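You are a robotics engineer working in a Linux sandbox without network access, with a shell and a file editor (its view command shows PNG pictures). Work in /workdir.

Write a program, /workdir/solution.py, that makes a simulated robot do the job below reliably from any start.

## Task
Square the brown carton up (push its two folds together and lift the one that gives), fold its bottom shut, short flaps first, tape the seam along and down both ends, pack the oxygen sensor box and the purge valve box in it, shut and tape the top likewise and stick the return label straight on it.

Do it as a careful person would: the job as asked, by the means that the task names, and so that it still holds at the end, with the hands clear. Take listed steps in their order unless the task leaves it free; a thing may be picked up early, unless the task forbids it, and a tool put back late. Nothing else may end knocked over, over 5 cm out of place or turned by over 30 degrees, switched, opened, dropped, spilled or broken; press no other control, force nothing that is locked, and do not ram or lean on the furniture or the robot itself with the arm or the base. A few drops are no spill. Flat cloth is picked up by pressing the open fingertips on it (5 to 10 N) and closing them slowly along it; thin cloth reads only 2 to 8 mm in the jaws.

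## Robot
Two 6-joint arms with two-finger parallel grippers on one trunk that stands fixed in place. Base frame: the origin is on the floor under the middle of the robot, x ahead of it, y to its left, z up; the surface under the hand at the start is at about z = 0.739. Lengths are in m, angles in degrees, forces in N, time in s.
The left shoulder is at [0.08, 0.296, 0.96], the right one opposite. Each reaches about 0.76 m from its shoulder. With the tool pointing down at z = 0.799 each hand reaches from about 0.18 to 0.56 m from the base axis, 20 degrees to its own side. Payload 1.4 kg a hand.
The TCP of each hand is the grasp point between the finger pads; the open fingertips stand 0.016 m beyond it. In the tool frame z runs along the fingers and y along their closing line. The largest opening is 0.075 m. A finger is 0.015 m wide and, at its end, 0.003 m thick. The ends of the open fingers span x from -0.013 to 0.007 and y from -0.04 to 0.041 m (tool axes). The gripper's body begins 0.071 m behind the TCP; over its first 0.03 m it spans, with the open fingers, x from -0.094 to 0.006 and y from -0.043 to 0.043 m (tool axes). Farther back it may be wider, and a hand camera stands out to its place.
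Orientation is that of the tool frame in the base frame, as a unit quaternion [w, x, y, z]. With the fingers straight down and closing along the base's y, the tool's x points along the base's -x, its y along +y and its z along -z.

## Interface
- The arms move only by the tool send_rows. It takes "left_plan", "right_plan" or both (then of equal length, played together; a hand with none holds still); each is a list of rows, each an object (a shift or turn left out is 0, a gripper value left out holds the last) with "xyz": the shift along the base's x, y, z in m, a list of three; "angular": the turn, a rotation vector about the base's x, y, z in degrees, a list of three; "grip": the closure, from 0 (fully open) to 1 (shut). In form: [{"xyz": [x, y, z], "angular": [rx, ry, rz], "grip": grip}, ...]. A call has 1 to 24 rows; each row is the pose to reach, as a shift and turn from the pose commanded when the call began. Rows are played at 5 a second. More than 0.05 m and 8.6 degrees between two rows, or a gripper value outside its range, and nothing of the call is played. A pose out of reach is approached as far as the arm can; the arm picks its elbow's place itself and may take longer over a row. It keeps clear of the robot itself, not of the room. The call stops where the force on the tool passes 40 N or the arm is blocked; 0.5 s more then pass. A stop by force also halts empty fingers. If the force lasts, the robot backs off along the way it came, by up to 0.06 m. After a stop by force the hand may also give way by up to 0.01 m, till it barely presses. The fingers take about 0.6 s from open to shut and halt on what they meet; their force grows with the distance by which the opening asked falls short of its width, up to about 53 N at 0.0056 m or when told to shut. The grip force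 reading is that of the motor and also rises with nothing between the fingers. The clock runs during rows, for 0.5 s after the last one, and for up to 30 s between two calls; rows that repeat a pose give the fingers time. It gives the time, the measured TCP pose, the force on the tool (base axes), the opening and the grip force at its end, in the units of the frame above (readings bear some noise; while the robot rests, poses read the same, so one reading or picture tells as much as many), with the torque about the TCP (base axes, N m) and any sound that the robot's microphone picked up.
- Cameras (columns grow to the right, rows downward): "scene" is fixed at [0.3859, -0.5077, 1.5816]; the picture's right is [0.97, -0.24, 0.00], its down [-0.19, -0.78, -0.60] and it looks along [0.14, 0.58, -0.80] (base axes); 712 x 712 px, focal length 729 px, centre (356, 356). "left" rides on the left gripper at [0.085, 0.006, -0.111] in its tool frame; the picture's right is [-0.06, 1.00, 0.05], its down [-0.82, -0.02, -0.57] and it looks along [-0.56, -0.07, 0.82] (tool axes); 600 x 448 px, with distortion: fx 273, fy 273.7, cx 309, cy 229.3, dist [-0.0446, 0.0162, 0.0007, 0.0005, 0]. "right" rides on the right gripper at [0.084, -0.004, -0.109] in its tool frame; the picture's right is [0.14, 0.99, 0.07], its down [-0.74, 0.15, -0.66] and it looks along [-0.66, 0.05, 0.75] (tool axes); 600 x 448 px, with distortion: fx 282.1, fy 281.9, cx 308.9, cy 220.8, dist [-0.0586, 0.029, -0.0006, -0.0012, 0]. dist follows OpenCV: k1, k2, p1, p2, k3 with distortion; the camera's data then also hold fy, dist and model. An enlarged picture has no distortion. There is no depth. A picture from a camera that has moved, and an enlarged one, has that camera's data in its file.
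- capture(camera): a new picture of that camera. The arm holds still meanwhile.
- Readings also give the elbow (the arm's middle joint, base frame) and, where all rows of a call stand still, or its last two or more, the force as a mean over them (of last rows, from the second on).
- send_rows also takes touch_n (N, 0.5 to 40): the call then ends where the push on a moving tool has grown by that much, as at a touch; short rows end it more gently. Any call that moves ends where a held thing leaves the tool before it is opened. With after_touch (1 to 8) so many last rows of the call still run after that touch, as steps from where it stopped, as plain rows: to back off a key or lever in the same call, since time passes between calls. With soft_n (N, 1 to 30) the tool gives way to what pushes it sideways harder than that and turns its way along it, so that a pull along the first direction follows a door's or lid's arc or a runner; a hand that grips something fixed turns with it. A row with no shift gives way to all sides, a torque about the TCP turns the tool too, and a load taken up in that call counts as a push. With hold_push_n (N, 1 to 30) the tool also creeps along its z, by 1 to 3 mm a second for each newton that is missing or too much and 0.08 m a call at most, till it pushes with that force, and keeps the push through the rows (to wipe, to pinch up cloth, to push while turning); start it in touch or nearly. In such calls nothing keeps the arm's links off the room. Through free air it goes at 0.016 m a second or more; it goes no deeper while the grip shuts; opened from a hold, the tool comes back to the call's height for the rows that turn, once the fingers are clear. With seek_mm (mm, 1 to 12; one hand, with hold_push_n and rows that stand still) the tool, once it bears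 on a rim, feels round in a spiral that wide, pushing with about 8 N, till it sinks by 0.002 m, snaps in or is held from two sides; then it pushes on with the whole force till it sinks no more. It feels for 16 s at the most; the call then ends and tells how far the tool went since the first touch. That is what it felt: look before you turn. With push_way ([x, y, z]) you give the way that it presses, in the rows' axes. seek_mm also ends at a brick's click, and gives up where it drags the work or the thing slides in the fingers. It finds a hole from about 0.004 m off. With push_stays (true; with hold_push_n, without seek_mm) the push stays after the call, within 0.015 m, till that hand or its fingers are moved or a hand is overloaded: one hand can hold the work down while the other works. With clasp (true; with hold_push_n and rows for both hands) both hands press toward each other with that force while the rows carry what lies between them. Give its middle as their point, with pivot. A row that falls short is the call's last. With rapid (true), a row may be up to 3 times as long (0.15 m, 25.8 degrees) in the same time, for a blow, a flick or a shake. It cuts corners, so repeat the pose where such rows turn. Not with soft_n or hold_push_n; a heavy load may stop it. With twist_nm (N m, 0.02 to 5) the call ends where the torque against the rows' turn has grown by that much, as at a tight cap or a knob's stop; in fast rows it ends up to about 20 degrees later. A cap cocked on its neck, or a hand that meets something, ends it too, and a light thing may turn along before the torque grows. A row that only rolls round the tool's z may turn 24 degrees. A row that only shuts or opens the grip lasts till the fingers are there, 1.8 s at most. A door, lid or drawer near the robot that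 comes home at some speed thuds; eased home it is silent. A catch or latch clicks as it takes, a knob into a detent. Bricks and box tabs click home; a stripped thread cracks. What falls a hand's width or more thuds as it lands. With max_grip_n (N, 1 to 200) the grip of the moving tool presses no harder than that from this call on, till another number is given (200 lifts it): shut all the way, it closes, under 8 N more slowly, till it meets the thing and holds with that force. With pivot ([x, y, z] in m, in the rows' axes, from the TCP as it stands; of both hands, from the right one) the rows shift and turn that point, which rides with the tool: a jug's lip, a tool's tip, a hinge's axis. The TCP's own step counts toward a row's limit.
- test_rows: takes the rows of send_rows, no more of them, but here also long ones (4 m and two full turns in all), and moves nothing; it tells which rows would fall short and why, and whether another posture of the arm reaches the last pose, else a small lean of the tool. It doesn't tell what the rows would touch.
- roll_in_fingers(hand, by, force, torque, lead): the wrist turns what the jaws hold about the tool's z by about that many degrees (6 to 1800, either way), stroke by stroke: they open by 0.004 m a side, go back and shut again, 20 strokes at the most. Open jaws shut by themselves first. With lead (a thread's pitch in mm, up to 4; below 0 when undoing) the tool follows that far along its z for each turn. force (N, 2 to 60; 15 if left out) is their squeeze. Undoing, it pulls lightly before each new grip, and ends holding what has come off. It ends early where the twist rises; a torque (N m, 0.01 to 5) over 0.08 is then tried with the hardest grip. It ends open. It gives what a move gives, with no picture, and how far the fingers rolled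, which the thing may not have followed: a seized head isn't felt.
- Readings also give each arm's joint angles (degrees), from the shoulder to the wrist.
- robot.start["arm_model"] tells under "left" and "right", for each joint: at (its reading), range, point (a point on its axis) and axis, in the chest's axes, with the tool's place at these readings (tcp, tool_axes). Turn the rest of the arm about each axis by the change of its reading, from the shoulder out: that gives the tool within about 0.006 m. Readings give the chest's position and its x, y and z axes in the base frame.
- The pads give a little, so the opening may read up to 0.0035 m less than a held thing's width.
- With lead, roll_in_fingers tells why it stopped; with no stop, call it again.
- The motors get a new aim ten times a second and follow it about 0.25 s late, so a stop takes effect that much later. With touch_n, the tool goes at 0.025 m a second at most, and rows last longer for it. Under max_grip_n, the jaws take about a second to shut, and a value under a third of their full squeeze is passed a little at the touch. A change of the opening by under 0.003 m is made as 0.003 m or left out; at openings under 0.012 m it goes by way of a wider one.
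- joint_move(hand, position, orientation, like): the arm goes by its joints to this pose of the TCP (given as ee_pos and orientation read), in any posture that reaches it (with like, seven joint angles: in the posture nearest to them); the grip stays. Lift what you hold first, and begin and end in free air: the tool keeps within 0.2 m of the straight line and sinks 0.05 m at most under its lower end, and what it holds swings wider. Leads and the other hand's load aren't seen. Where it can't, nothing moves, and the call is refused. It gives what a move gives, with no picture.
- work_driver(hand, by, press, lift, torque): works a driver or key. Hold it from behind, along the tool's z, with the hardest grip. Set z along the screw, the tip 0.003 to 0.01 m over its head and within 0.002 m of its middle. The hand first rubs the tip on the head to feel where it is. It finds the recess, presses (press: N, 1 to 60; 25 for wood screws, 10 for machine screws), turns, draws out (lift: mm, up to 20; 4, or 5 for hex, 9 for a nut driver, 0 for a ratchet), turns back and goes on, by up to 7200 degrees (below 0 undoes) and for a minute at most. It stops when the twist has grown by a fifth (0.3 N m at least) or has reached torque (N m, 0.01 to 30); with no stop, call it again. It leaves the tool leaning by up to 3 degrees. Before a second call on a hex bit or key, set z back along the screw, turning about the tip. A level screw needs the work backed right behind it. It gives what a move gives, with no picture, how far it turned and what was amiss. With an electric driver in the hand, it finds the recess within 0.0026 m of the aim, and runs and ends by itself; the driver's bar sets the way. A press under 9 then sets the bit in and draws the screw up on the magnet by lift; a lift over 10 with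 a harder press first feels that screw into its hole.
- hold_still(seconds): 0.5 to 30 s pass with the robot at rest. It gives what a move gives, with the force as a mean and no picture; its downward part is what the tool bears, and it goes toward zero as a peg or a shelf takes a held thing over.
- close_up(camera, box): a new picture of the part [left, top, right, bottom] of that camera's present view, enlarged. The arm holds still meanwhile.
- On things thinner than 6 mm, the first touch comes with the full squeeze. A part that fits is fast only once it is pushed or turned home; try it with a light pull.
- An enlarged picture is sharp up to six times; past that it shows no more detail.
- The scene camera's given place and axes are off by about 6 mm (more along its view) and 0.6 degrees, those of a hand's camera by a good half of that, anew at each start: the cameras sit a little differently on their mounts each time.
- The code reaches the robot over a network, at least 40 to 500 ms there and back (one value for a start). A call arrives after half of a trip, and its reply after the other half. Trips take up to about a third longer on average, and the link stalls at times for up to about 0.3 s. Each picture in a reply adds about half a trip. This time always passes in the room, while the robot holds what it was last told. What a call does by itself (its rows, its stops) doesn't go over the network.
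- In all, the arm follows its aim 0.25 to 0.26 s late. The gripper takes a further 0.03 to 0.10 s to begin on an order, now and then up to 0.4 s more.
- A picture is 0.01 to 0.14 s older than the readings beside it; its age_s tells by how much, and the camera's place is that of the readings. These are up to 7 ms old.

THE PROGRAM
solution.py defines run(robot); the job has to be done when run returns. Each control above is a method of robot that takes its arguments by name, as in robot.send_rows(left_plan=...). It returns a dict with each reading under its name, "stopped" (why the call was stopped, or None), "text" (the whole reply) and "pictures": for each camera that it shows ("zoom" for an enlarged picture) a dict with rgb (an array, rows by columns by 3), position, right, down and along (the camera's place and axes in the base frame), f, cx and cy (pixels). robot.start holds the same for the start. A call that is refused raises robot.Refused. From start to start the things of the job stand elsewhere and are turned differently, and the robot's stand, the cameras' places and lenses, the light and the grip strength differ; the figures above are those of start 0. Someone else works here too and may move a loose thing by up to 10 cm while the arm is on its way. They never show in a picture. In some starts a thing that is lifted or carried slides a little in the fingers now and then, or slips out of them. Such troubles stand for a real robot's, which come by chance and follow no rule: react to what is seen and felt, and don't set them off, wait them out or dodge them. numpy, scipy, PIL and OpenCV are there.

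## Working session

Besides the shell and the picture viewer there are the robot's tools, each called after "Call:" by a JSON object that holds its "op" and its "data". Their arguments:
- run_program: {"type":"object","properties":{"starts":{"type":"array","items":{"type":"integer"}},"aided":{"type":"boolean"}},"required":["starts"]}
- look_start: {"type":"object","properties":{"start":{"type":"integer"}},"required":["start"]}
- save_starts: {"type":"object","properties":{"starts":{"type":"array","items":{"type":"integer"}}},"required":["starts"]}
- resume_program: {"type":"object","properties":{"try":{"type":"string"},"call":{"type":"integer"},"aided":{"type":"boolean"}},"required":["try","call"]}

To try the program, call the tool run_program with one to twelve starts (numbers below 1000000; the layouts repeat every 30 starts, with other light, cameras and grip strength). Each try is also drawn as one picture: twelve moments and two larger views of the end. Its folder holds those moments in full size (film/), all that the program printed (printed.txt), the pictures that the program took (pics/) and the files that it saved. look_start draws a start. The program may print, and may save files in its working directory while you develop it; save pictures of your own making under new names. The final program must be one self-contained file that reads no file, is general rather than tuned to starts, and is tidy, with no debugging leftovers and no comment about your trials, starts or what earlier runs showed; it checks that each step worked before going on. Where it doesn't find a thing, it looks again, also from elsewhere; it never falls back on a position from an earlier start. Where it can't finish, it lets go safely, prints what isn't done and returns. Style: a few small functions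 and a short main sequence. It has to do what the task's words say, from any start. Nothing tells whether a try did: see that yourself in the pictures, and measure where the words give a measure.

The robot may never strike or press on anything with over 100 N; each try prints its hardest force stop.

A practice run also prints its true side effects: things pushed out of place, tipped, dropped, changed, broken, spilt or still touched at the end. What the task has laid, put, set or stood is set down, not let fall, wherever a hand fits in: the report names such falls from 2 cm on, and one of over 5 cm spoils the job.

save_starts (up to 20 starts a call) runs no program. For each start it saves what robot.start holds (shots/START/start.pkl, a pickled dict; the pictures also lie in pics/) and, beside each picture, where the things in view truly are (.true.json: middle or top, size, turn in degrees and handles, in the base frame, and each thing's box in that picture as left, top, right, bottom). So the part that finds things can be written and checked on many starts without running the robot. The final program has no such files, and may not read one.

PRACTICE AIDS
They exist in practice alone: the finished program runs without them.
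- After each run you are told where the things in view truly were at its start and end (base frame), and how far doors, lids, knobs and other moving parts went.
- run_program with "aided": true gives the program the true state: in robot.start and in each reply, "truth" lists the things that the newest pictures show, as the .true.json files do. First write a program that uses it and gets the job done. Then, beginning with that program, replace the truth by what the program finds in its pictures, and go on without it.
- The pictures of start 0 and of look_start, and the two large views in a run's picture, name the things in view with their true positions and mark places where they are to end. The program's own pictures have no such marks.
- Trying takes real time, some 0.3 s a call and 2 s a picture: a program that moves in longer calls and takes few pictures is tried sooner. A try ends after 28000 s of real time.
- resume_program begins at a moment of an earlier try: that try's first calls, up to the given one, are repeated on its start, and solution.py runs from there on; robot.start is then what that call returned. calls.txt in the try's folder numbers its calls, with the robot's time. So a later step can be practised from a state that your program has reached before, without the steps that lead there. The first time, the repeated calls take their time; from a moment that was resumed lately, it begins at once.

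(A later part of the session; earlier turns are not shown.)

```bash
cd /workdir && cat src/c2_shapes.py src/c_camera.py src/e_fit.py src/e2_find.py
```

```text
# -------------------------------------------------------------------- shapes

BOARD, LONG, SHORT, DEEP, FLAP, SLOT = 0.0035, 0.24, 0.17, 0.101, 0.0865, 0.007
FRONT, RIGHT, BACK, LEFT = range(4)
BOXES = {"green": vec(0.0435, 0.0255, 0.0215), "blue": vec(0.061, 0.0215, 0.0185)}
GUN, FEEDER, LABEL = vec(0.154, 0.063, 0.029), vec(0.059, 0.06, 0.0375), vec(0.057, 0.038, 0.0002)
GUN_RED = [(pose((-0.0865, -0.0175, 0)), vec(0.064, 0.0095, 0.0147))] \
    + [(pose((0.037, 0.01, 0.026), rot(Z, angle)), vec(0.0375, 0.01, 0.0005)) for angle in range(0, 180, 30)]
LABEL_WHITE = [(pose(-0.0105 * X), vec(0.0485, 0.038, 0.0002))]


def tube_middle(opening):
    """The carton's frame, from the outside of its front wall: x along that wall, y away from the working end, z inwards."""
    return pose(BOARD * Z + SHORT / 2 * vec(cosd(opening), 0, sind(opening)))


def wall_frames(opening):
    """The middle of each wall in the carton's frame: x along the wall, y along the tube, z inwards."""
    rise = SHORT * vec(cosd(opening), 0, sind(opening))
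    a, b = (-LONG * X - rise) / 2, (LONG * X - rise) / 2
    creases = (a, b, b + rise, a + rise, a)
    return [pose((creases[k] + creases[k + 1]) / 2, rot(-Y, angle)) @ pose(-BOARD / 2 * Z)
            for k, angle in enumerate((0, opening, 180, 180 + opening))]


def flap_frame(walls, end, side, angle):
    """On a flap's crease: x along it, y as on its wall while it is unfolded, z inwards."""
    return walls[side] @ pose(end * (DEEP / 2 - BOARD * (side % 2)) * Y, rot(X, end * angle))


def carton_blocks(frame, opening, flaps=np.zeros(8)):
    walls, blocks = wall_frames(opening), []
    for side, span in enumerate((LONG, SHORT, LONG, SHORT)):
        blocks.append((frame @ walls[side], vec(span, DEEP, BOARD) / 2))
        for end, angle in ((-1, flaps[side]), (1, flaps[4 + side])):
            blocks.append((frame @ flap_frame(walls, end, side, angle) @ pose(end * FLAP / 2 * Y),
                           vec(span - SLOT, FLAP, BOARD) / 2))
    return blocks


def corners(low, high):
    return np.array([(x, y, z) for x in (low[0], high[0]) for y in (low[1], high[1]) for z in (low[2], high[2])])


def dots(blocks):
    """Points that fill the blocks."""
    grids = [vec(*np.meshgrid(*(np.linspace(-h, h, int(h / 0.02) + 1 + (h > 0.005)) for h in half))) for _, half in blocks]
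    return np.concatenate([apply(T, grid.reshape(-1, 3)) for (T, _), grid in zip(blocks, grids)])


def arm_hulls(hand, q, width):
    """The arm as convex pieces, each given by its corners."""
    frames = link_frames(hand, q)
    sections = ((0.016, -0.007, 0.003), (-0.024, -0.04, 0.011), (-0.056, -0.09, 0.027))
    hand_pieces = [[(x, side * (width / 2 + y), z) for z, back, thick in sections[k:k + 2]
                    for x in (back, 0.007) for y in (0, thick)] for side in (-1, 1) for k in (0, 1)]
    hand_pieces += [corners((-0.094, -0.047, -0.09), (0.007, 0.047, -0.055)),
                    corners((-0.076, -0.032, -0.2), (-0.012, 0.032, -0.09)),
                    corners((-0.02, -0.008, -0.13), (0.08, 0.008, -0.114)),
                    corners((0.072, -0.018, -0.135), (0.104, 0.018, -0.103))]
    return [apply(frames[6], piece) for piece in hand_pieces] + [
        apply(frames[3], corners((-0.035, -0.04, -0.035), (0.108, 0.04, 0.1))),
        apply(frames[2], corners((-0.04, -0.04, 0.0), (0.25, 0.04, 0.095))),
        apply(frames[1], corners((-0.04, -0.045, -0.04), (0.04, 0.045, 0.3)))]


# ------------------------------------------------------------------- cameras

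class View:
    """A picture from a hand's camera, with the true place from which it was taken."""

    def __init__(self, arms, hand):
        arm, picture = arms[hand], arms.robot.capture(camera=hand)["pictures"][hand]
        self.hand, self.rgb = hand, np.ascontiguousarray(picture["rgb"], np.uint8)
        self.lens = np.array([[picture["f"], 0, picture["cx"] - 0.5],
                              [0, picture.get("fy", picture["f"]), picture["cy"] - 0.5], [0, 0, 1]])
        self.distortion = np.array(picture.get("dist", np.zeros(5)), float)
        self.mount = arm.mount = inv(arm.read) @ camera_pose(picture)
        self.joints = {name: arms[name].joints() for name in HANDS}
        self.widths = {name: arms[name].width for name in HANDS}
        self.place(arm)
        self.tones = np.log(cv2.GaussianBlur(self.rgb, (0, 0), 0.7).astype(np.float32) + 60)
        self.hidden, self.maps, self.cast = robot_mask(self, arms), {}, arm.cast

    def coloured(self, colour):
        if colour not in self.maps:
            self.maps[colour] = colour_map(self, colour)
        return self.maps[colour]

    def place(self, arm):
        self.tool = arm.stand @ tool_pose(self.hand, self.joints[self.hand] + arm.zero)
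        self.frame = self.tool @ self.mount @ arm.eye
        self.origin = self.frame[:3, 3]
        return self.frame

    def pixels(self, points):
        """Where points show in the picture; far outside of it for those out of view."""
        seen = apply(inv(self.frame), points)
        depth = np.maximum(seen[..., 2], 0.45 * np.linalg.norm(seen, axis=-1) + 1e-9)
        x, y = seen[..., 0] / depth, seen[..., 1] / depth
        (k1, k2, p1, p2, k3), r = self.distortion, x * x + y * y
        gain = 1 + r * (k1 + r * (k2 + r * k3))
        bent = np.stack([x * gain + 2 * p1 * x * y + p2 * (r + 2 * x * x),
                         y * gain + 2 * p2 * x * y + p1 * (r + 2 * y * y)], axis=-1)
        return np.where(seen[..., 2:] > 0, bent * self.lens[[0, 1], [0, 1]] + self.lens[:2, 2], -1e4)

    def bearings(self, pixels):
        """Unit rays through pixels, in the camera's axes."""
        flat = cv2.undistortPoints(np.asarray(pixels, float).reshape(-1, 1, 2), self.lens, self.distortion)[:, 0]
        rays = np.c_[flat, np.ones(len(flat))]
        return rays / np.linalg.norm(rays, axis=1, keepdims=True)


def features(view):
    """Bearings and descriptors of the marks in a picture, without those on the gripper."""
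    grey = cv2.cvtColor(view.rgb, cv2.COLOR_RGB2GRAY)
    gripper = [(0.006, y, z) for z, half in ((0.02, 0.045), (-0.055, 0.068), (-0.1, 0.068)) for y in (-half, half)]
    free = np.full(grey.shape, 255, np.uint8)
    cv2.fillConvexPoly(free, cv2.convexHull(view.pixels(apply(view.tool, gripper)).astype(np.int32)), 0)
    marks, looks = cv2.SIFT_create(1800, contrastThreshold=0.02).detectAndCompute(grey, free)
    if len(marks) < 2:
        return np.tile(Z, (2, 1)), np.zeros((2, 128), np.float32)
    return view.bearings(np.array([mark.pt for mark in marks]) - 0.25), np.sqrt(looks / looks.sum(1, keepdims=True))


def shared_marks(first, second):
    """The bearings, in either picture, of the marks that both show."""
    likeness = first[1] @ second[1].T
    rows, best, mutual = np.arange(len(likeness)), likeness.argmax(1), likeness.argmax(0)
    gap = 1 - likeness[rows, best]
    likeness[rows, best] = 0
    clear = (gap < 0.6 * (1 - likeness.max(1))) & (mutual[best] == rows)
    a, b = first[0][clear], second[0][best[clear]]
    if len(a) >= 15:
        agree = cv2.findEssentialMat(a[:, :2] / a[:, 2:], b[:, :2] / b[:, 2:], np.eye(3), cv2.USAC_MAGSAC, 0.999, 0.004)[1]
        if agree is not None and agree.sum() >= 15:
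            keep = np.flatnonzero(agree)
            keep = keep[np.linspace(0, len(keep) - 1, min(len(keep), 100)).astype(int)]
            return a[keep], b[keep]
    return a[:0], b[:0]


class Calibration:
    """Finds the errors of the joints' zeros and of the cameras' mounts that make all the views agree."""
    SPREAD = np.tile(vec(0.4, 0.4, 0.4, 2.5, 2, 3, 0.003, 0.003, 0.004, 0.3, 0.3, 0.3), 2)

    def __init__(self, arms, views):
        self.arms, self.views = arms, views
        marks = [features(view) for view in views]
        pairs = [(i, j, *shared_marks(marks[i], marks[j])) for i in range(len(views)) for j in range(i)]
        self.seen_in = [np.concatenate([np.full(len(pair[2]), pair[k]) for pair in pairs]) for k in (0, 1)]
        self.rays = [np.concatenate([pair[k] for pair in pairs]) for k in (2, 3)]
        self.errors = fit(self.misses, np.zeros(24), self.SPREAD, (30, 15, 8, 4, 2, 1, 0.6, 0.6))
        self.adopt(self.errors)
        for view in views:
            view.hidden = robot_mask(view, arms)

    def adopt(self, errors):
        for arm, error in zip(self.arms.values(), errors.reshape(2, 12)):
            arm.zero, arm.eye = error[:6].copy(), pose(error[6:9], from_turn(error[9:]))
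        return np.array([view.place(self.arms[view.hand]) for view in self.views])

    def misses(self, errors):
        frames = self.adopt(errors)
        a, b = (np.einsum("nij,nj->ni", frames[k, :3, :3], ray) for k, ray in zip(self.seen_in, self.rays))
        base = frames[self.seen_in[0], :3, 3] - frames[self.seen_in[1], :3, 3]
        base /= np.linalg.norm(base, axis=1, keepdims=True)
        planes = np.cross(base, a), np.cross(base, b)
        return 275 * np.sum(planes[0] * b, 1) / np.sqrt(np.sum(planes[0] ** 2 + planes[1] ** 2, 1) + 1e-4)

    def level_on(self, rough):
        """Refines the errors on the flat carton, takes its plane for the level and gives its frame."""
        def placed(x):
            return rough @ pose(x[:3], from_turn(x[3:]))

        def shape(x):
            return carton_blocks(placed(x) @ tube_middle(2), 2)

        spread = vec(0.03, 0.03, 0.02, 2, 2, 5)
        x = fit_shape(self.views, shape, np.zeros(6), spread, "brown")[0]
        edges = [find_edges(view, shape(x), "brown", 3, 0.02) for view in self.views]
        x = fit(lambda x: np.r_[self.misses(x[6:]), edge_misses(self.views, edges, shape(x[:6]))],
                np.zeros(30), np.r_[spread, self.SPREAD], (1.5, 0.8, 0.6, 0.6), np.r_[x, self.errors])
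        tilted = placed(x[:6])
        level = pose(tilted[:3, 3], rot(Z, heading(tilted[:3, 0])))
        for arm in self.arms.values():
            arm.stand = level @ inv(tilted)
        self.adopt(x[6:])
        for arm in self.arms.values():
            arm.goal = arm.at()
        return level


# ------------------------------------------------- fitting shapes to pictures

def colour_map(view, colour):
    """From 0 to 1 for each pixel: how well it has that colour."""
    r, g, b = (np.log(cv2.GaussianBlur(view.rgb, (0, 0), 0.8).astype(np.float32) + 6) - view.cast).transpose(2, 0, 1)
    margins = {"brown": (r - b - 0.3, 2 * (g - b - 0.1), 0.75 - r + g, 2 * (r - g + 0.02), r - 3.7),
               "blue": (b - r - 0.75, 2 * (b - g - 0.2)),
               "green": (g - r - 0.55, 2 * (g - b - 0.15)),
               "red": (r - b - 0.6, r - 2 * g + b),
               "white": (g - 5.15, 2 * (0.2 - r + b), 2 * (0.13 + r - b)),
               "pale": (g - 4.6, 3 * (0.12 - r + g), 3 * (r - b + 0.05)),
               "grey": (g - 3.9, 3 * (b - r - 0.05), 0.6 - b + r)}[colour]
    likeness = np.clip(0.5 + 4 * np.min(margins, axis=0), 0, 1)
    if colour in BOXES:
        for blob in cv2.findContours((likeness > 0.8).astype(np.uint8), cv2.RETR_EXTERNAL, cv2.CHAIN_APPROX_SIMPLE)[0]:
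            cv2.fillConvexPoly(likeness, cv2.convexHull(blob), 1)
    return likeness


def robot_mask(view, arms):
    mask = np.zeros(view.rgb.shape[:2], np.uint8)
    for hand, arm in arms.items():
        for hull in arm_hulls(hand, view.joints[hand] + arm.zero, view.widths[hand])[:5 if hand == view.hand else None]:
            pixels = view.pixels(apply(arm.stand, hull))
            if pixels.min() > -5e3:
                cv2.fillConvexPoly(mask, cv2.convexHull(pixels.astype(np.int32)), 1)
    return cv2.dilate(mask, np.ones((7, 7), np.uint8))


def sample(image, pixels, outside=0):
    x, y = np.asarray(pixels, np.float32).reshape(len(pixels), -1, 2).transpose(2, 0, 1)
    found = cv2.remap(image, x, y, cv2.INTER_LINEAR, borderValue=outside)
    return found.reshape(pixels.shape[:-1] + image.shape[2:])


def first_hits(blocks, origin, rays):
    """How far each ray gets before it meets a block, and which way the face there looks."""
    reach, facing = np.full(len(rays), np.inf), np.zeros((len(rays), 3))
    for T, half in blocks:
        start, along = apply(inv(T), origin), rays @ T[:3, :3] + 1e-12
        enter, leave = (-np.sign(along) * half - start) / along, (np.sign(along) * half - start) / along
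        far = enter.max(1)
        hit = (far < leave.min(1)) & (far > 0) & (far < reach)
        reach[hit], facing[hit] = far[hit], T[:3, :3].T[enter.argmax(1)[hit]]
    return reach, facing


def outline(view, blocks, spacing):
    """Points on the blocks' outlines that the view shows: block, place on it, outward way in the picture, and
    whether something other than the blocks lies behind."""
    found = []
    for k, (T, half) in enumerate(blocks):
        eye = apply(inv(T), view.origin)
        for a, b, c in ((0, 1, 2), (1, 2, 0), (2, 0, 1)):
            count = int(2 * half[a] / spacing)
            for sb, sc in ((1, 1), (1, -1), (-1, 1), (-1, -1)):
                if count and (sb * eye[b] > half[b]) != (sc * eye[c] > half[c]):
                    out = sb * np.eye(3)[b] + sc * np.eye(3)[c]
                    found += [np.r_[k, out + np.eye(3)[a] * ((2 * i + 1) / count - 1), T[:3, a], T[:3, :3] @ out]
                              for i in range(count)]
    found = np.array(found)
    index, local, along, out = found[:, 0].astype(int), found[:, 1:4], found[:, 4:7], found[:, 7:]
    sight = on_blocks(blocks, index, local) - view.origin
    across = np.cross(sight, along)
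    across *= (np.sign(np.sum(across * out, 1)) * np.linalg.norm(sight, axis=1) / np.linalg.norm(across, axis=1))[:, None]
    (inner, inner_face), (outer, outer_face) = (first_hits(blocks, view.origin, sight + s * across) for s in (-0.003, 0.01))
    pixels = view.pixels(view.origin + sight)
    normals = view.pixels(view.origin + sight + 0.003 * across) - pixels
    tangents = view.pixels(view.origin + sight + 0.001 * along) - pixels + 1e-9
    sideways = tangents[:, ::-1] * (1, -1) / np.linalg.norm(tangents, axis=1, keepdims=True)
    sideways *= np.sign(np.sum(sideways * normals, 1))[:, None]
    shown = (first_hits(blocks, view.origin, sight)[0] > 0.995) & (outer > 0.97)
    shown &= (outer > 1.05) | (abs(np.sum(inner_face * outer_face, 1)) < 0.9)
    return index[shown], local[shown], pixels[shown], sideways[shown], np.isinf(outer[shown])


def on_blocks(blocks, index, local):
    frames, halves = (np.array(parts)[index] for parts in zip(*blocks))
    return np.einsum("nij,nj->ni", frames[:, :3, :3], local * halves) + frames[:, :3, 3]


def find_edges(view, blocks, colour, reach, spacing=0.008):
    """Pairs points of the outline with the edges that the picture has within `reach` pixels of them."""
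    index, local, pixels, sideways, alone = outline(view, blocks, spacing)
    if not len(index):
        return index, local, pixels, sideways, np.zeros(0, bool)
    steps = np.arange(-reach - 3, reach + 4)
    lines = pixels[:, None] + steps[:, None] * sideways[:, None]
    tones, own = sample(view.tones, lines), sample(view.coloured(colour), lines)
    hidden = sample(view.hidden, lines, 1) > 0
    change = np.linalg.norm(tones[:, 4:-2] - tones[:, 2:-4], axis=2)
    fitting = own[:, :-6] * np.where(alone[:, None], 1 - own[:, 6:], own[:, 6:]) * ~(hidden[:, :-6] | hidden[:, 6:])
    peaks = np.pad((change[:, 1:-1] >= change[:, :-2]) & (change[:, 1:-1] > change[:, 2:]), ((0, 0), (1, 1)))
    score = peaks * (change > 0.06) * (fitting > 0.3) * np.sqrt(change) * fitting * (1 - 0.5 * abs(steps[3:-3]) / reach)
    rows, best = np.arange(len(index)), np.clip(score.argmax(1), 1, 2 * reach - 1)
    a, b, c = (change[rows, best + k] for k in (-1, 0, 1))
    offset = best - reach + np.clip((a - c) / (2 * (a - 2 * b + c) - 1e-9), -0.5, 0.5)
    seen = ~hidden[:, reach:reach + 7].any(1)
    return index[seen], local[seen], (pixels + offset[:, None] * sideways)[seen], sideways[seen], score[rows, best][seen] > 0


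def edge_misses(views, edges, blocks):
    return np.concatenate([np.sum((view.pixels(on_blocks(blocks, index, local)) - at) * way, 1)[found]
                           for view, (index, local, at, way, found) in zip(views, edges)])


def fit_shape(views, shape, start, spread, colour, reaches=(16, 10, 6, 4, 3), spacing=0.008):
    """Moves the blocks shape(x) onto the edges in the views; gives x and the share of the outline that fits."""
    x = np.array(start, float)
    for reach in reaches:
        edges = [find_edges(view, shape(x), colour, reach, spacing) for view in views]
        x = fit(lambda x: edge_misses(views, edges, shape(x)), start, spread, (reach / 2, reach / 4), x)
    return x, np.sum(abs(edge_misses(views, edges, shape(x))) < 2) / (5 + sum(len(edge[0]) for edge in edges))


# ------------------------------------------------------------ finding things

CELL = 0.005
GROUND = vec(*np.mgrid[0.1:1.0:CELL, -1.0:0.7:CELL], 0)


def top_view(views, colour, points):
    """From -1 to 1 for each point of a grid: how surely the views show that colour there."""
    total, count = 0, 0.2
    for view in views:
        pixels = view.pixels(points)
        seen = sample(view.hidden, pixels, 1) == 0
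        total, count = total + seen * (2 * sample(view.coloured(colour), pixels) - 1), count + seen
    return cv2.GaussianBlur(total / count, (0, 0), 0.8)


def locate(views, colour, blocks, near, radius, sectors):
    """For each sector of turns: the frame around `near` in which the blocks' plan shows best. The best comes first."""
    plans = [apply(T, corners(CELL / 2 - half, half - CELL / 2)) @ near[:3, :3].T for T, half in blocks]
    layer = top_view(views, colour, GROUND + (near[2, 3] + plans[0][:, 2].max()) * Z)
    reach, afar = int(length(np.array(plans)).max() / CELL) + 5, length(GROUND[..., :2] - near[:2, 3]) > radius

    def best_place(turn):
        inside = np.zeros((2 * reach + 1,) * 2, np.uint8)
        for plan in plans:
            cells = np.round(apply(turned(Z, turn), plan)[:, 1::-1] / CELL + reach)
            cv2.fillConvexPoly(inside, cv2.convexHull(cells.astype(np.int32)), 1)
        ring = cv2.dilate(inside, cv2.getStructuringElement(cv2.MORPH_ELLIPSE, (9, 9))) - inside
        score = cv2.filter2D(layer, -1, inside / inside.sum() - ring / ring.sum()) - 2 * afar
        return score.max(), turn, GROUND.reshape(-1, 3)[score.argmax()] + near[2, 3] * Z

    found = sorted((max(best_place(turn) for turn in range(sector - 25, sector + 35, 5)) for sector in sectors), reverse=True)
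    return [pose(place, rot(Z, turn) @ near[:3, :3]) for _, turn, place in found]


def nudged(frame, x):
    return pose(frame[:3, 3] + x[..., :3], rot(Z, x[..., 3]) @ frame[:3, :3])


def looks_of(name, half):
    """The colour by which a thing is known, and its parts that have it."""
    return {"gun": ("red", GUN_RED), "label": ("white", LABEL_WHITE)}.get(name, (name, [(np.eye(4), 0.98 * half)]))


def match_thing(views, name, frame, half):
    """Fits a thing from a rough frame on: the share that fits, the frame and the half sizes."""
    colour, blocks = looks_of(name, half)
    stretch = 0.06 if name in BOXES and len(views) > 8 else 1e-4
    x, share = fit_shape(views, lambda x: [(nudged(frame, x) @ T, (1 + x[4]) * size) for T, size in blocks],
                         np.zeros(5), (0.015, 0.015, 0.002, 10, stretch), colour)
    return share, nudged(frame, x), (1 + x[4]) * half


def balance_colours(arms, views, front):
    """Sets each camera's colour cast so that the flat carton shows in the same brown in both."""
    points = apply(front, vec(*np.mgrid[-0.08:0.26:0.04, -0.11:0.12:0.03], 0))
    for hand, arm in arms.items():
        pixels = [(view, view.pixels(points)) for view in views if view.hand == hand]
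        colours = np.concatenate([sample(view.rgb, at)[sample(view.hidden, at, 1) == 0] for view, at in pixels])
        arm.cast = np.log((np.median(colours, 0) + 6) / (168, 136, 95)).astype(np.float32)
    for view in views:
        view.cast, view.maps = arms[view.hand].cast, {}


def table_edges(views, level):
    """Frames on the table's near, left and right edge, with x onto the table."""
    layer = top_view(views, "grey", GROUND + level * Z)

    def edge(rough, shift, turn, first, last):
        def frames(x):
            return rough @ pose(x[..., :1] * X, rot(Z, x[..., 1]))

        def greyness(x, inwards):
            points = np.stack([apply(frames(x), (inwards, y, 0)) for y in np.linspace(first, last, 40)], 1)
            return sample(layer, (points - GROUND[0, 0])[..., 1::-1] / CELL, -0.5).mean(1)

        return frames(search(lambda x: sum(greyness(x, -d) - greyness(x, d) for d in (0.008, 0.016)), (-shift, -turn), (shift, turn))[0])

    near = edge(pose((0.29, 0, level)), 0.15, 25, -0.6, 0.4)
    return [near, edge(near @ pose((0.15, 0.5, 0), rot(Z, -90)), 0.25, 1, -0.13, 0.13),
            edge(near @ pose((0.15, -0.85, 0), rot(Z, 90)), 0.2, 1, -0.13, 0.13)]
```

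```bash
cd /workdir && cat src/f_plan.py src/g_bench.py src/g2_room.py
```

```text
# ------------------------------------------------------------------ planning

FINGER_BALLS = ((0, 0.011, 0.003), (0.001, -0.001, 0.005), (-0.013, -0.001, 0.005), (0, -0.015, 0.006), (-0.013, -0.015, 0.006),
                (-0.026, -0.015, 0.006), (-0.002, -0.03, 0.009), (-0.021, -0.03, 0.009), (-0.04, -0.03, 0.009),
                (-0.006, -0.05, 0.014), (-0.035, -0.05, 0.014), (-0.064, -0.05, 0.014))
LINK_BALLS = {6: [(x, y, -0.074, 0.02) for x in (-0.012, -0.044, -0.076) for y in (-0.029, 0, 0.029)]
              + [(-0.044, 0, z, 0.033) for z in (-0.11, -0.14, -0.172)]
              + [(x, 0, -0.122, 0.01) for x in (0, 0.02, 0.04, 0.06)] + [(0.088, 0, -0.119, 0.022)],
              3: [(0.074, 0, 0.07, 0.038), (0.03, 0, 0.05, 0.035), (0, 0, 0, 0.045)],
              2: [(x, 0, 0.06, 0.04) for x in (0.06, 0.11, 0.16, 0.2)] + [(0, 0, 0, 0.1)],
              1: [(0, 0, z, 0.05) for z in (0.12, 0.2)]}
TRUNK = [(pose((0, 0, 0.88)), vec(0.15, 0.42, 0.04)), (pose((0, 0, 0.45)), vec(0.08, 0.08, 0.45))]


def arm_balls(hand, q, width, held=()):
    """The arm as balls: their middles and radii. The fingers' come first, from their ends on."""
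    frames = link_frames(hand, q)
    fingers = [(x, side * (width / 2 + 0.8 * r), z, r) for x, z, r in FINGER_BALLS for side in (-1, 1)]
    groups = [(6, fingers)] + list(LINK_BALLS.items()) + [(6, held)] * (len(held) > 0)
    middles = [spread_out(frames[link], np.array(balls)[:, :3]) for link, balls in groups]
    return np.concatenate(middles, axis=-2), np.concatenate([np.array(balls)[:, 3] for _, balls in groups])


def gaps(middles, radii, blocks, balls=None):
    """How far each ball is from the nearest of the blocks and of the other balls."""
    points = middles.reshape(-1, 3).T.astype(np.float32)
    nearest = np.ones(points.shape[1], np.float32)
    for T, half in blocks:
        back = inv(T).astype(np.float32)
        out = abs(back[:3, :3] @ points + back[:3, 3:]) - half.astype(np.float32)[:, None]
        nearest = np.minimum(nearest, np.sqrt(np.sum(np.maximum(out, 0) ** 2, 0)) + np.minimum(out.max(0), 0))
    if balls is not None:
        others, sizes = (a[balls[1] > 0.008].astype(np.float32) for a in balls)
        squares = np.sum(others ** 2, 1)[:, None] - 2 * others @ points + np.sum(points ** 2, 0)
        nearest = np.minimum(nearest, np.min(np.sqrt(abs(squares)) - sizes[:, None], 0))
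    return nearest.reshape(middles.shape[:-1]) - radii


def risk(hand, T, blocks, balls=None, width=0.0, held=(), touching=6, margin=0.0):
    """0 for poses that are well within reach and clear; 1 where a joint is at its limit or the arm touches."""
    q, spare = solve_joints(hand, T)
    middles, radii = arm_balls(hand, q, width, held)
    lack = np.maximum(0, 1 - (gaps(middles, radii, blocks + TRUNK, balls) - margin) / np.clip(radii, 0.005, 0.022))[..., touching:]
    return np.maximum(0, 1.3 - spare / 10) ** 2 + lack.max(-1) ** 2 + 0.02 * (np.sum(lack ** 2, -1) + (q[..., 5] / 100) ** 2)


def leaning(lean_x, lean_y, roll):
    """Tool axes: fingers down and camera toward the robot, rolled, then the fingers' ends swung along x and y."""
    return from_turn(vec(lean_y, -lean_x, 0)) @ rot(Z, roll) @ aim(-Z, -X)


def fingertip(point, R):
    return pose(point - R @ FINGER_END, R)


def smoothest(options, costs, turn):
    """One of the orientations for each step, so that their costs and the turns between them add up to the least."""
    total, routes = costs[0], np.arange(len(costs[0]))[:, None]
    for before, now, cost in zip(options, options[1:], costs[1:]):
        sums = total + (3 - now.reshape(-1, 9) @ before.reshape(-1, 9).T) / np.radians(turn) ** 2
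        total, routes = cost + sums.min(1), np.c_[routes[sums.argmin(1)], np.arange(len(cost))]
    return [option[k] for option, k in zip(options, routes[total.argmin()])], total.min()


def plan_stroke(hand, points, scenes, wish, turn=60):
    """Poses that lead the shut fingertips along points, clear of the blocks and balls that `scenes` has for each."""
    dice = np.random.default_rng(0)
    options = [leaning(*dice.uniform((-40, -90, -170), (100, 90, 170), (1500, 3)).T)] * len(points)
    for scatter in (16, 10, 6, 3, 0):
        stops = [fingertip(point, option) for point, option in zip(points, options)]
        costs = [risk(hand, T, *scene) + wish(T, k) for k, (T, scene) in enumerate(zip(stops, scenes))]
        best, cost = smoothest(options, costs, turn)
        nudges = from_turn(np.r_[np.zeros((1, 3)), dice.normal(size=(200, 3)) * scatter])
        options = [nudges @ R for R in best]
    return [fingertip(point, R) for point, R in zip(points, best)], cost


def plan_way(hand, start, goal, blocks, balls, width, held=()):
    """Poses that lead through free air from one pose to another, and the risk of that."""
    a, b = solve_joints(hand, start)[0], solve_joints(hand, goal)[0]
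    even = np.linspace(0, 1, int(np.clip(abs(b - a).max() / 4, 10, 26)))[1:-1, None]
    shares = even - 0.08 * np.sin(2 * np.pi * even)

    def way(x):
        return tool_pose(hand, a + shares * (b - a) + np.sin(np.pi * even) * x[..., None, :6] + np.sin(2 * np.pi * even) * x[..., None, 6:])

    def risks(T, margin=0.015):
        return risk(hand, T, blocks, balls, width, held, 0, margin * np.sin(np.pi * even)).max(-1)

    def cost(x):
        T = way(x)
        ends = np.broadcast_to([start[:3, 3], goal[:3, 3]], (len(x), 2, 3))
        strides = length(np.diff(np.concatenate([ends[:, :1], T[..., :3, 3], ends[:, 1:]], 1), axis=1))
        return risks(T) + np.sum((x / 120) ** 2, 1) + 4 * np.sum(strides ** 2, 1)

    T = way(np.zeros(12))
    if risks(T) > 0.25:
        bound = vec(40, 45, 45, 45, 45, 45, 15, 18, 18, 20, 20, 20)
        T = way(search(cost, -bound, bound, 100, 8)[0])
    return list(T) + [goal], risks(T, 0)


# ------------------------------------------------- what is known of the work

NAMES = dict(green="purge valve box", blue="oxygen sensor box", gun="tape gun", label="return label")
SIDES = ((-0.4, 0, 1), (0.4, 0.3, 1), (-1, -0.3, 0.8))


class Carton:
    def __init__(self, frame, opening=2.0, flaps=np.zeros(8)):
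        self.frame, self.opening, self.flaps = frame, opening, np.array(flaps, float)

    def blocks(self):
        return carton_blocks(self.frame, self.opening, self.flaps)

    def moved(self, frame):
        return Carton(frame, self.opening, self.flaps)

    def reversed(self):
        """The same carton with its other end as the one to work on."""
        return Carton(self.frame @ turned(X, 180), 180 - self.opening, self.flaps[[6, 5, 4, 7, 2, 1, 0, 3]])

    def tumbled(self):
        """The carton on each of the three other sides that it may roll onto."""
        return [self.moved(self.frame @ turned(X, angle)).at_height(self.lowest()) for angle in (90, 180, 270)]

    def front(self):
        return self.frame @ inv(tube_middle(self.opening))

    def opened(self, opening):
        """The lying carton with its walls raised to that angle."""
        return Carton(self.front() @ tube_middle(opening), opening, self.flaps)

    def face(self):
        """The middle of the working end when it is shut: x along the seam, z outwards."""
        return self.frame @ turned(X, 90) @ pose((DEEP + BOARD) / 2 * Z)

    def folded(self, sides, angle):
        carton = self.moved(self.frame)
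        carton.flaps[:4][list(sides)] = angle
        return carton

    def hinge(self, side, angle):
        return self.frame @ flap_frame(wall_frames(self.opening), -1, side, angle)

    def on_flap(self, side, angle, radius, off=0.0):
        """A point over the outside of a flap at the working end."""
        return apply(self.hinge(side, angle), (0, -radius, -BOARD / 2 - off))

    def balance(self):
        """Its centre of mass, in its own frame."""
        blocks = carton_blocks(np.eye(4), self.opening, self.flaps)
        return np.average([T[:3, 3] for T, _ in blocks], axis=0, weights=[half.prod() for _, half in blocks])

    def bulk(self):
        """One block around all of it, in its own frame."""
        points = dots(carton_blocks(np.eye(4), self.opening, self.flaps))
        return pose((points.min(0) + points.max(0)) / 2), np.ptp(points, axis=0) / 2

    def lowest(self):
        return min(T[2, 3] - abs(T[2, :3]) @ half for T, half in self.blocks())

    def at_height(self, z):
        return self.moved(shifted(self.frame, (z - self.lowest()) * Z))


def match_carton(views, guess):
    """Fits the carton from a guess on: the share that fits and the carton."""
    def shaped(x):
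        walls = Carton(nudged(guess.frame, x), guess.opening + x[4], guess.flaps).at_height(guess.lowest() + x[2])
        return Carton(walls.frame, walls.opening, guess.flaps + x[5:])

    flat, shut = guess.opening < 10, np.repeat(np.all(guess.flaps.reshape(2, 4) == 90, 1), 4)
    spread = np.r_[0.03, 0.03, 0.002, 10, 0.1 if flat or shut.any() else 10, np.where(shut | flat, 0.1, 3)]
    x, share = fit_shape(views, lambda x: shaped(x).blocks(), np.zeros(13), spread, "brown", (24, 16, 10, 6, 4, 3))
    x[2], x[5:] = 0, np.where(abs(x[5:]) < 6, 0, x[5:])
    return share, shaped(x)


class Bench:
    """The table with the things on it, and the arms' ways between them."""

    def __init__(self, arms, front, edges):
        self.arms, self.level, self.edges = arms, front[2, 3], edges
        self.carton, self.things, self.homes, self.loads = Carton(front @ tube_middle(2)), {}, {}, {}

    def blocks(self, carton=None, without=()):
        table = (pose((0.75, -0.2, self.level - 0.05)), vec(0.55, 1, 0.05))
        gone = [*without, *(name for name, _ in self.loads.values())]
        return [table] + [block for name, block in self.things.items() if name not in gone] + (carton or self.carton).blocks()

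    def inside(self, points):
        """How far points are from the table's nearest edge."""
        return np.min([apply(inv(edge), points)[..., 0] for edge in self.edges], 0)

    def balls(self, hand, *poses):
        """The arm with what it holds, where it is or at all of these poses."""
        arm = self.arms[hand]
        middles, radii = arm_balls(hand, solve_joints(hand, np.array(poses or [arm.goal]))[0], arm.width, arm.held)
        return middles.reshape(-1, 3), np.tile(radii, len(middles))

    def go(self, hand, T, closure=None):
        arm = self.arms[hand]
        way, worst = plan_way(hand, arm.goal, T, self.blocks(), self.balls(OTHER[hand]), arm.width, arm.held)
        note("way", hand, worst, 0.6)
        self.arms.move(0.22, 40, None if closure is None else {hand: closure}, **{hand: way})
        self.arms.settle(hand)

    def withdraw(self, *hands):
        """Lifts hands off what they press on and takes them out of the way."""
        for hand in hands:
            if self.arms[hand].push.any():
                self.arms.move(**{hand: self.arms[hand].goal})
                self.arms.move(**{hand: shifted(self.arms[hand].goal, 0.04 * Z)})
            self.go(hand, tool_pose(hand, vec(20 * SIDE[hand], -10, 100, 70, 0, 0)))

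    def look(self, hand, point, side, distance=0.36):
        """Takes a view of a point, from that side of it as far as the arm can."""
        mount, blocks, other = self.arms[hand].mount, self.blocks(), self.balls(OTHER[hand])
        blocks = [(T, half + 0.02) for T, half in blocks]

        def cost(q):
            T = tool_pose(hand, q)
            sight = point - (T @ mount)[:, :3, 3]
            return risk(hand, T, blocks, other, 0.0, self.arms[hand].held, 0) + 30 * (length(sight) - distance) ** 2 \
                + 8 * (1 - np.sum((T @ mount)[:, :3, :3] @ unit((0, -0.3, 1)) * unit(sight), 1)) + (1 + unit(sight) @ unit(side))

        self.go(hand, tool_pose(hand, search(cost, (-80, -40, 30, -60, -75, -105), (80, 70, 150, 80, 75, 105))[0]))
        return View(self.arms, hand)

    def find(self, name, hand, views, radius=0.2):
        """Finds a thing in the views, around where it was; else the hand looks for it from other sides."""
        frame, half = self.things[name]
        sectors = range(0, 360, 60) if name == "gun" else (-60, 0, 60)
        for side in [None] * bool(views) + list(SIDES):
            views = views + [self.look(hand, frame[:3, 3], side)] if side else views
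            share, *found = match_thing(views, name, frame, half)
            if share < 0.6:
                roughs = locate(views, *looks_of(name, half), frame, radius, sectors)[:3]
                share, *found = max((match_thing(views, name, rough, half) for rough in roughs), key=lambda match: match[0])
            note("found", name, share)
            if share > 0.52:
                self.things[name] = tuple(found)
                return probe_thing(name)
        raise Failed(f"the {NAMES[name]} is not to be seen")

    def see_carton(self, *others):
        """Looks how the carton lies: as it is thought to, or in one of the other ways."""
        views, guesses = [], [self.carton, *others]
        for side in SIDES:
            views += [self.look(hand, self.carton.frame[:3, 3], vec(*side) + 0.5 * SIDE[hand] * Y, 0.4) for hand in HANDS]
            matches = [match_carton(views, self.carton)]
            for guess in guesses if matches[0][0] < 0.65 else []:
                roughs = [guess.frame] + locate(views, "brown", [guess.bulk()], guess.frame, 0.25, (-60, 0, 60))
                matches += [match_carton(views, guess.moved(rough)) for rough in roughs]
            share, carton = max(matches, key=lambda match: match[0])
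            note("carton", len(matches), share)
            if share > 0.5:
                self.carton = carton
                return probe("seen")
        raise Failed("the carton is not to be seen")

    def reach_for(self, name, hand, plan, height, closure):
        """Brings the hand down on a thing, and follows if that has been moved meanwhile; gives the grasp."""
        for _ in range(4):
            grasp = plan()
            self.go(hand, shifted(self.things[name][0] @ grasp, height * Z), closure)
            self.find(name, hand, [View(self.arms, hand)])
            pick = self.things[name][0] @ grasp
            if close_to(self.arms[hand].goal, shifted(pick, height * Z), 0.012, 6):
                self.arms.move(0.08, **{hand: [shifted(pick, 0.8 * height * Z), pick]})
                return grasp
        raise Failed(f"the {NAMES[name]} is out of reach")

    def take(self, name, hand, grasp, width, force):
        self.loads[hand] = name, grasp
        note("grip %.4f" % width, name, 1000 * self.arms.grip(hand, 1, max_grip_n=force))
        if abs(self.arms[hand].width - width) > 0.006:
            self.release(hand, self.things[name][0], 0.075)
            raise Failed(f"the hand did not get hold of the {NAMES[name]}")

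    def release(self, hand, place, width):
        name = self.loads.pop(hand)[0]
        self.things[name] = place, self.things[name][1]
        self.arms[hand].carry()
        self.arms.move(**{hand: self.arms[hand].goal})
        self.arms.grip(hand, 1 - width / 0.075, max_grip_n=200)


# ------------------------------------------- looking round and making room

LOOKOUTS = (((-25, 32, 68, 81, 9, 42), (25, 20, 94, 79, 12, 54)),
            ((-45, -22, 131, 25, -18, 99), (13, 8, 53, 80, -35, 106)),
            ((-48, -2, 92, 79, -46, 78), (-36, -2, 134, 29, -52, 51)),
            ((22, -14, 95, 79, 4, 73), (-44, 22, 112, 42, -54, 33)),
            ((-31, 31, 82, 81, -26, -7), (17, 28, 75, 80, -3, -43)),
            ((3, 8, 133, 11, 51, -89), (20, -12, 72, 80, 50, -101)),
            ((0, 15, 54, 77, 54, -105), (54, -12, 120, 42, 53, -77)),
            ((-25, 0, 100, 80, 0, -10), (-15, 0, 100, 80, 0, 10)))


def survey(arms):
    """Looks at the table from many sides, which also shows the arms' errors, and finds the things on it."""
    views = []
    for postures in LOOKOUTS:
        arms.swing(dict(left=1, right=1), **{hand: tool_pose(hand, vec(*q)) for hand, q in zip(HANDS, postures)})
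        views += [View(arms, hand) for hand in HANDS]
    calibration, flat = Calibration(arms, views), [(tube_middle(0), vec((LONG + SHORT) / 2, DEEP / 2 + FLAP, BOARD))]
    front = calibration.level_on(locate(views, "brown", flat, pose((0.45, -0.15, 0.74), rot(Z, -90)), 0.4, (-50, 0, 50))[0])
    balance_colours(arms, views, front)
    bench = Bench(arms, front, table_edges(views, front[2, 3]))
    probe_survey(bench, views)
    foot = locate(views, "pale", [(pose(0.03 * X), vec(0.03, 0.215, 0))], pose((0.75, -0.15, bench.level)), 0.33, (-30, 30))[0]
    bench.things["leaflet"] = foot @ turned(Y, -60) @ pose((0.15, 0, -0.02)), vec(0.15, 0.22, 0.02)
    for name, half, hand, height in (("green", BOXES["green"], "left", 0), ("blue", BOXES["blue"], "left", 0),
                                     ("label", LABEL, "left", 2 * FEEDER[2]), ("gun", GUN, "right", 0)):
        bench.things[name] = pose((0.5, 0.35 * SIDE[hand] - 0.2, bench.level + height + half[2])), half
        bench.find(name, hand, views, 0.4)
    bench.things["feeder"] = bench.things["label"][0] @ pose((0.026, 0, -FEEDER[2])), FEEDER
    bench.spots = Spots(bench)
    return bench


def choose_spot(bench, cartons, wish, slack, inset, awkward=lambda frames: 0):
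    """Where the carton, in all these shapes, has room and is that far in on the table. `wish` tells where the arms
    work best: distance and bearing from the left arm's foot, and heading; `slack` how much each of them may differ."""
    points = dots([block for carton in cartons for block in carton.blocks()])
    fixtures = [bench.things[name] for name in ("leaflet", "feeder", "label")]

    def placed(x):
        distance, bearing, turn = np.moveaxis(wish + x * slack, -1, 0)
        return pose(arm_foot("left") * (1, 1, 0) + vec(distance * cosd(bearing), distance * sind(bearing), bench.level), rot(Z, turn))

    def cost(x):
        room = gaps(spread_out(placed(x), points), 0, fixtures).min(-1)
        lacks = np.maximum(0, [0.035 - room, inset - bench.inside(placed(x)[:, :3, 3])])
        return np.sum(x ** 2, 1) + np.sum((lacks / 0.012) ** 2, 0) + 5 * awkward(placed(x))

    x, worst = search(cost, (-4, -4, -4), (4, 4, 4), 100)
    note("spot %.2f %.2f %.0f g%.0f i%.0f" % (*placed(x)[:2, 3], heading(placed(x)[:3, 0]), 1000 * gaps(apply(placed(x), points), 0, fixtures).min(), 1000 * bench.inside(placed(x)[:3, 3])), "", worst)
    return placed(x) @ cartons[0].frame


class Spots:
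    """Where the carton is to be for each part of the job, and the room that it takes there."""

    def __init__(self, bench):
        flat = Carton(tube_middle(2))
        tube = Carton(turned(X, -90), 90).at_height(0)
        lying, upright = (Carton(turned(X, tilt), 90, np.repeat((0, 90), 4)).at_height(0) for tilt in (0, -90))
        self.flat = choose_spot(bench, [flat, flat.opened(136)], vec(0.56, -41, -98), vec(0.07, 10, 12), 0.14, opening_risk)
        self.bottom_up = choose_spot(bench, [tube], vec(0.55, -46.5, -55), vec(0.02, 4, 6), 0.1)
        self.lying = choose_spot(bench, [lying], vec(0.57, -44, -90), vec(0.025, 5, 10), 0.1)
        self.top_up = choose_spot(bench, [upright], vec(0.48, -45, -63), vec(0.012, 4, 5), 0.09)
        self.room = flat.moved(self.flat).opened(136).blocks() + [(self.flat @ pose((0.26, -0.03, 0)), vec(0.06, 0.1, 0.1))] + [
            (frame @ carton.bulk()[0], carton.bulk()[1]) for carton, frame in
            ((flat, bench.carton.frame), (flat, self.flat), (tube, self.bottom_up), (lying, self.lying), (upright, self.top_up))]


def crowding(bench, name, frame, margin, others=True):
    """0 where a thing is well on the table and that far from the carton's room and from the other things."""
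    blocks = bench.spots.room + [block for other, block in bench.things.items() if others and other != name]
    points = dots([(np.eye(4), bench.things[name][1])])
    balls = GUN_BALLS if name == "gun" else np.c_[points, np.zeros(len(points))]
    room = gaps(spread_out(frame, balls[:, :3]), balls[:, 3], blocks).min(-1)
    return np.sum((np.maximum(0, [margin - room, 0.07 - bench.inside(frame[..., :3, 3])]) / 0.02) ** 2, 0)


def free_place(bench, name, margin, low, high, awkward):
    """A place for a thing between two bounds for x, y and heading: free, handy and not far from where it is."""
    frame, half = bench.things[name]

    def placed(x):
        return pose(vec(x[..., 0], x[..., 1], bench.level + half[2]), rot(Z, x[..., 2]))

    x, worst = search(lambda x: crowding(bench, name, placed(x), margin) + awkward(placed(x)) + length(x[:, :2] - frame[:2, 3]), low, high)
    note("place %s" % x.round(2), name, worst)
    return placed(x)
```

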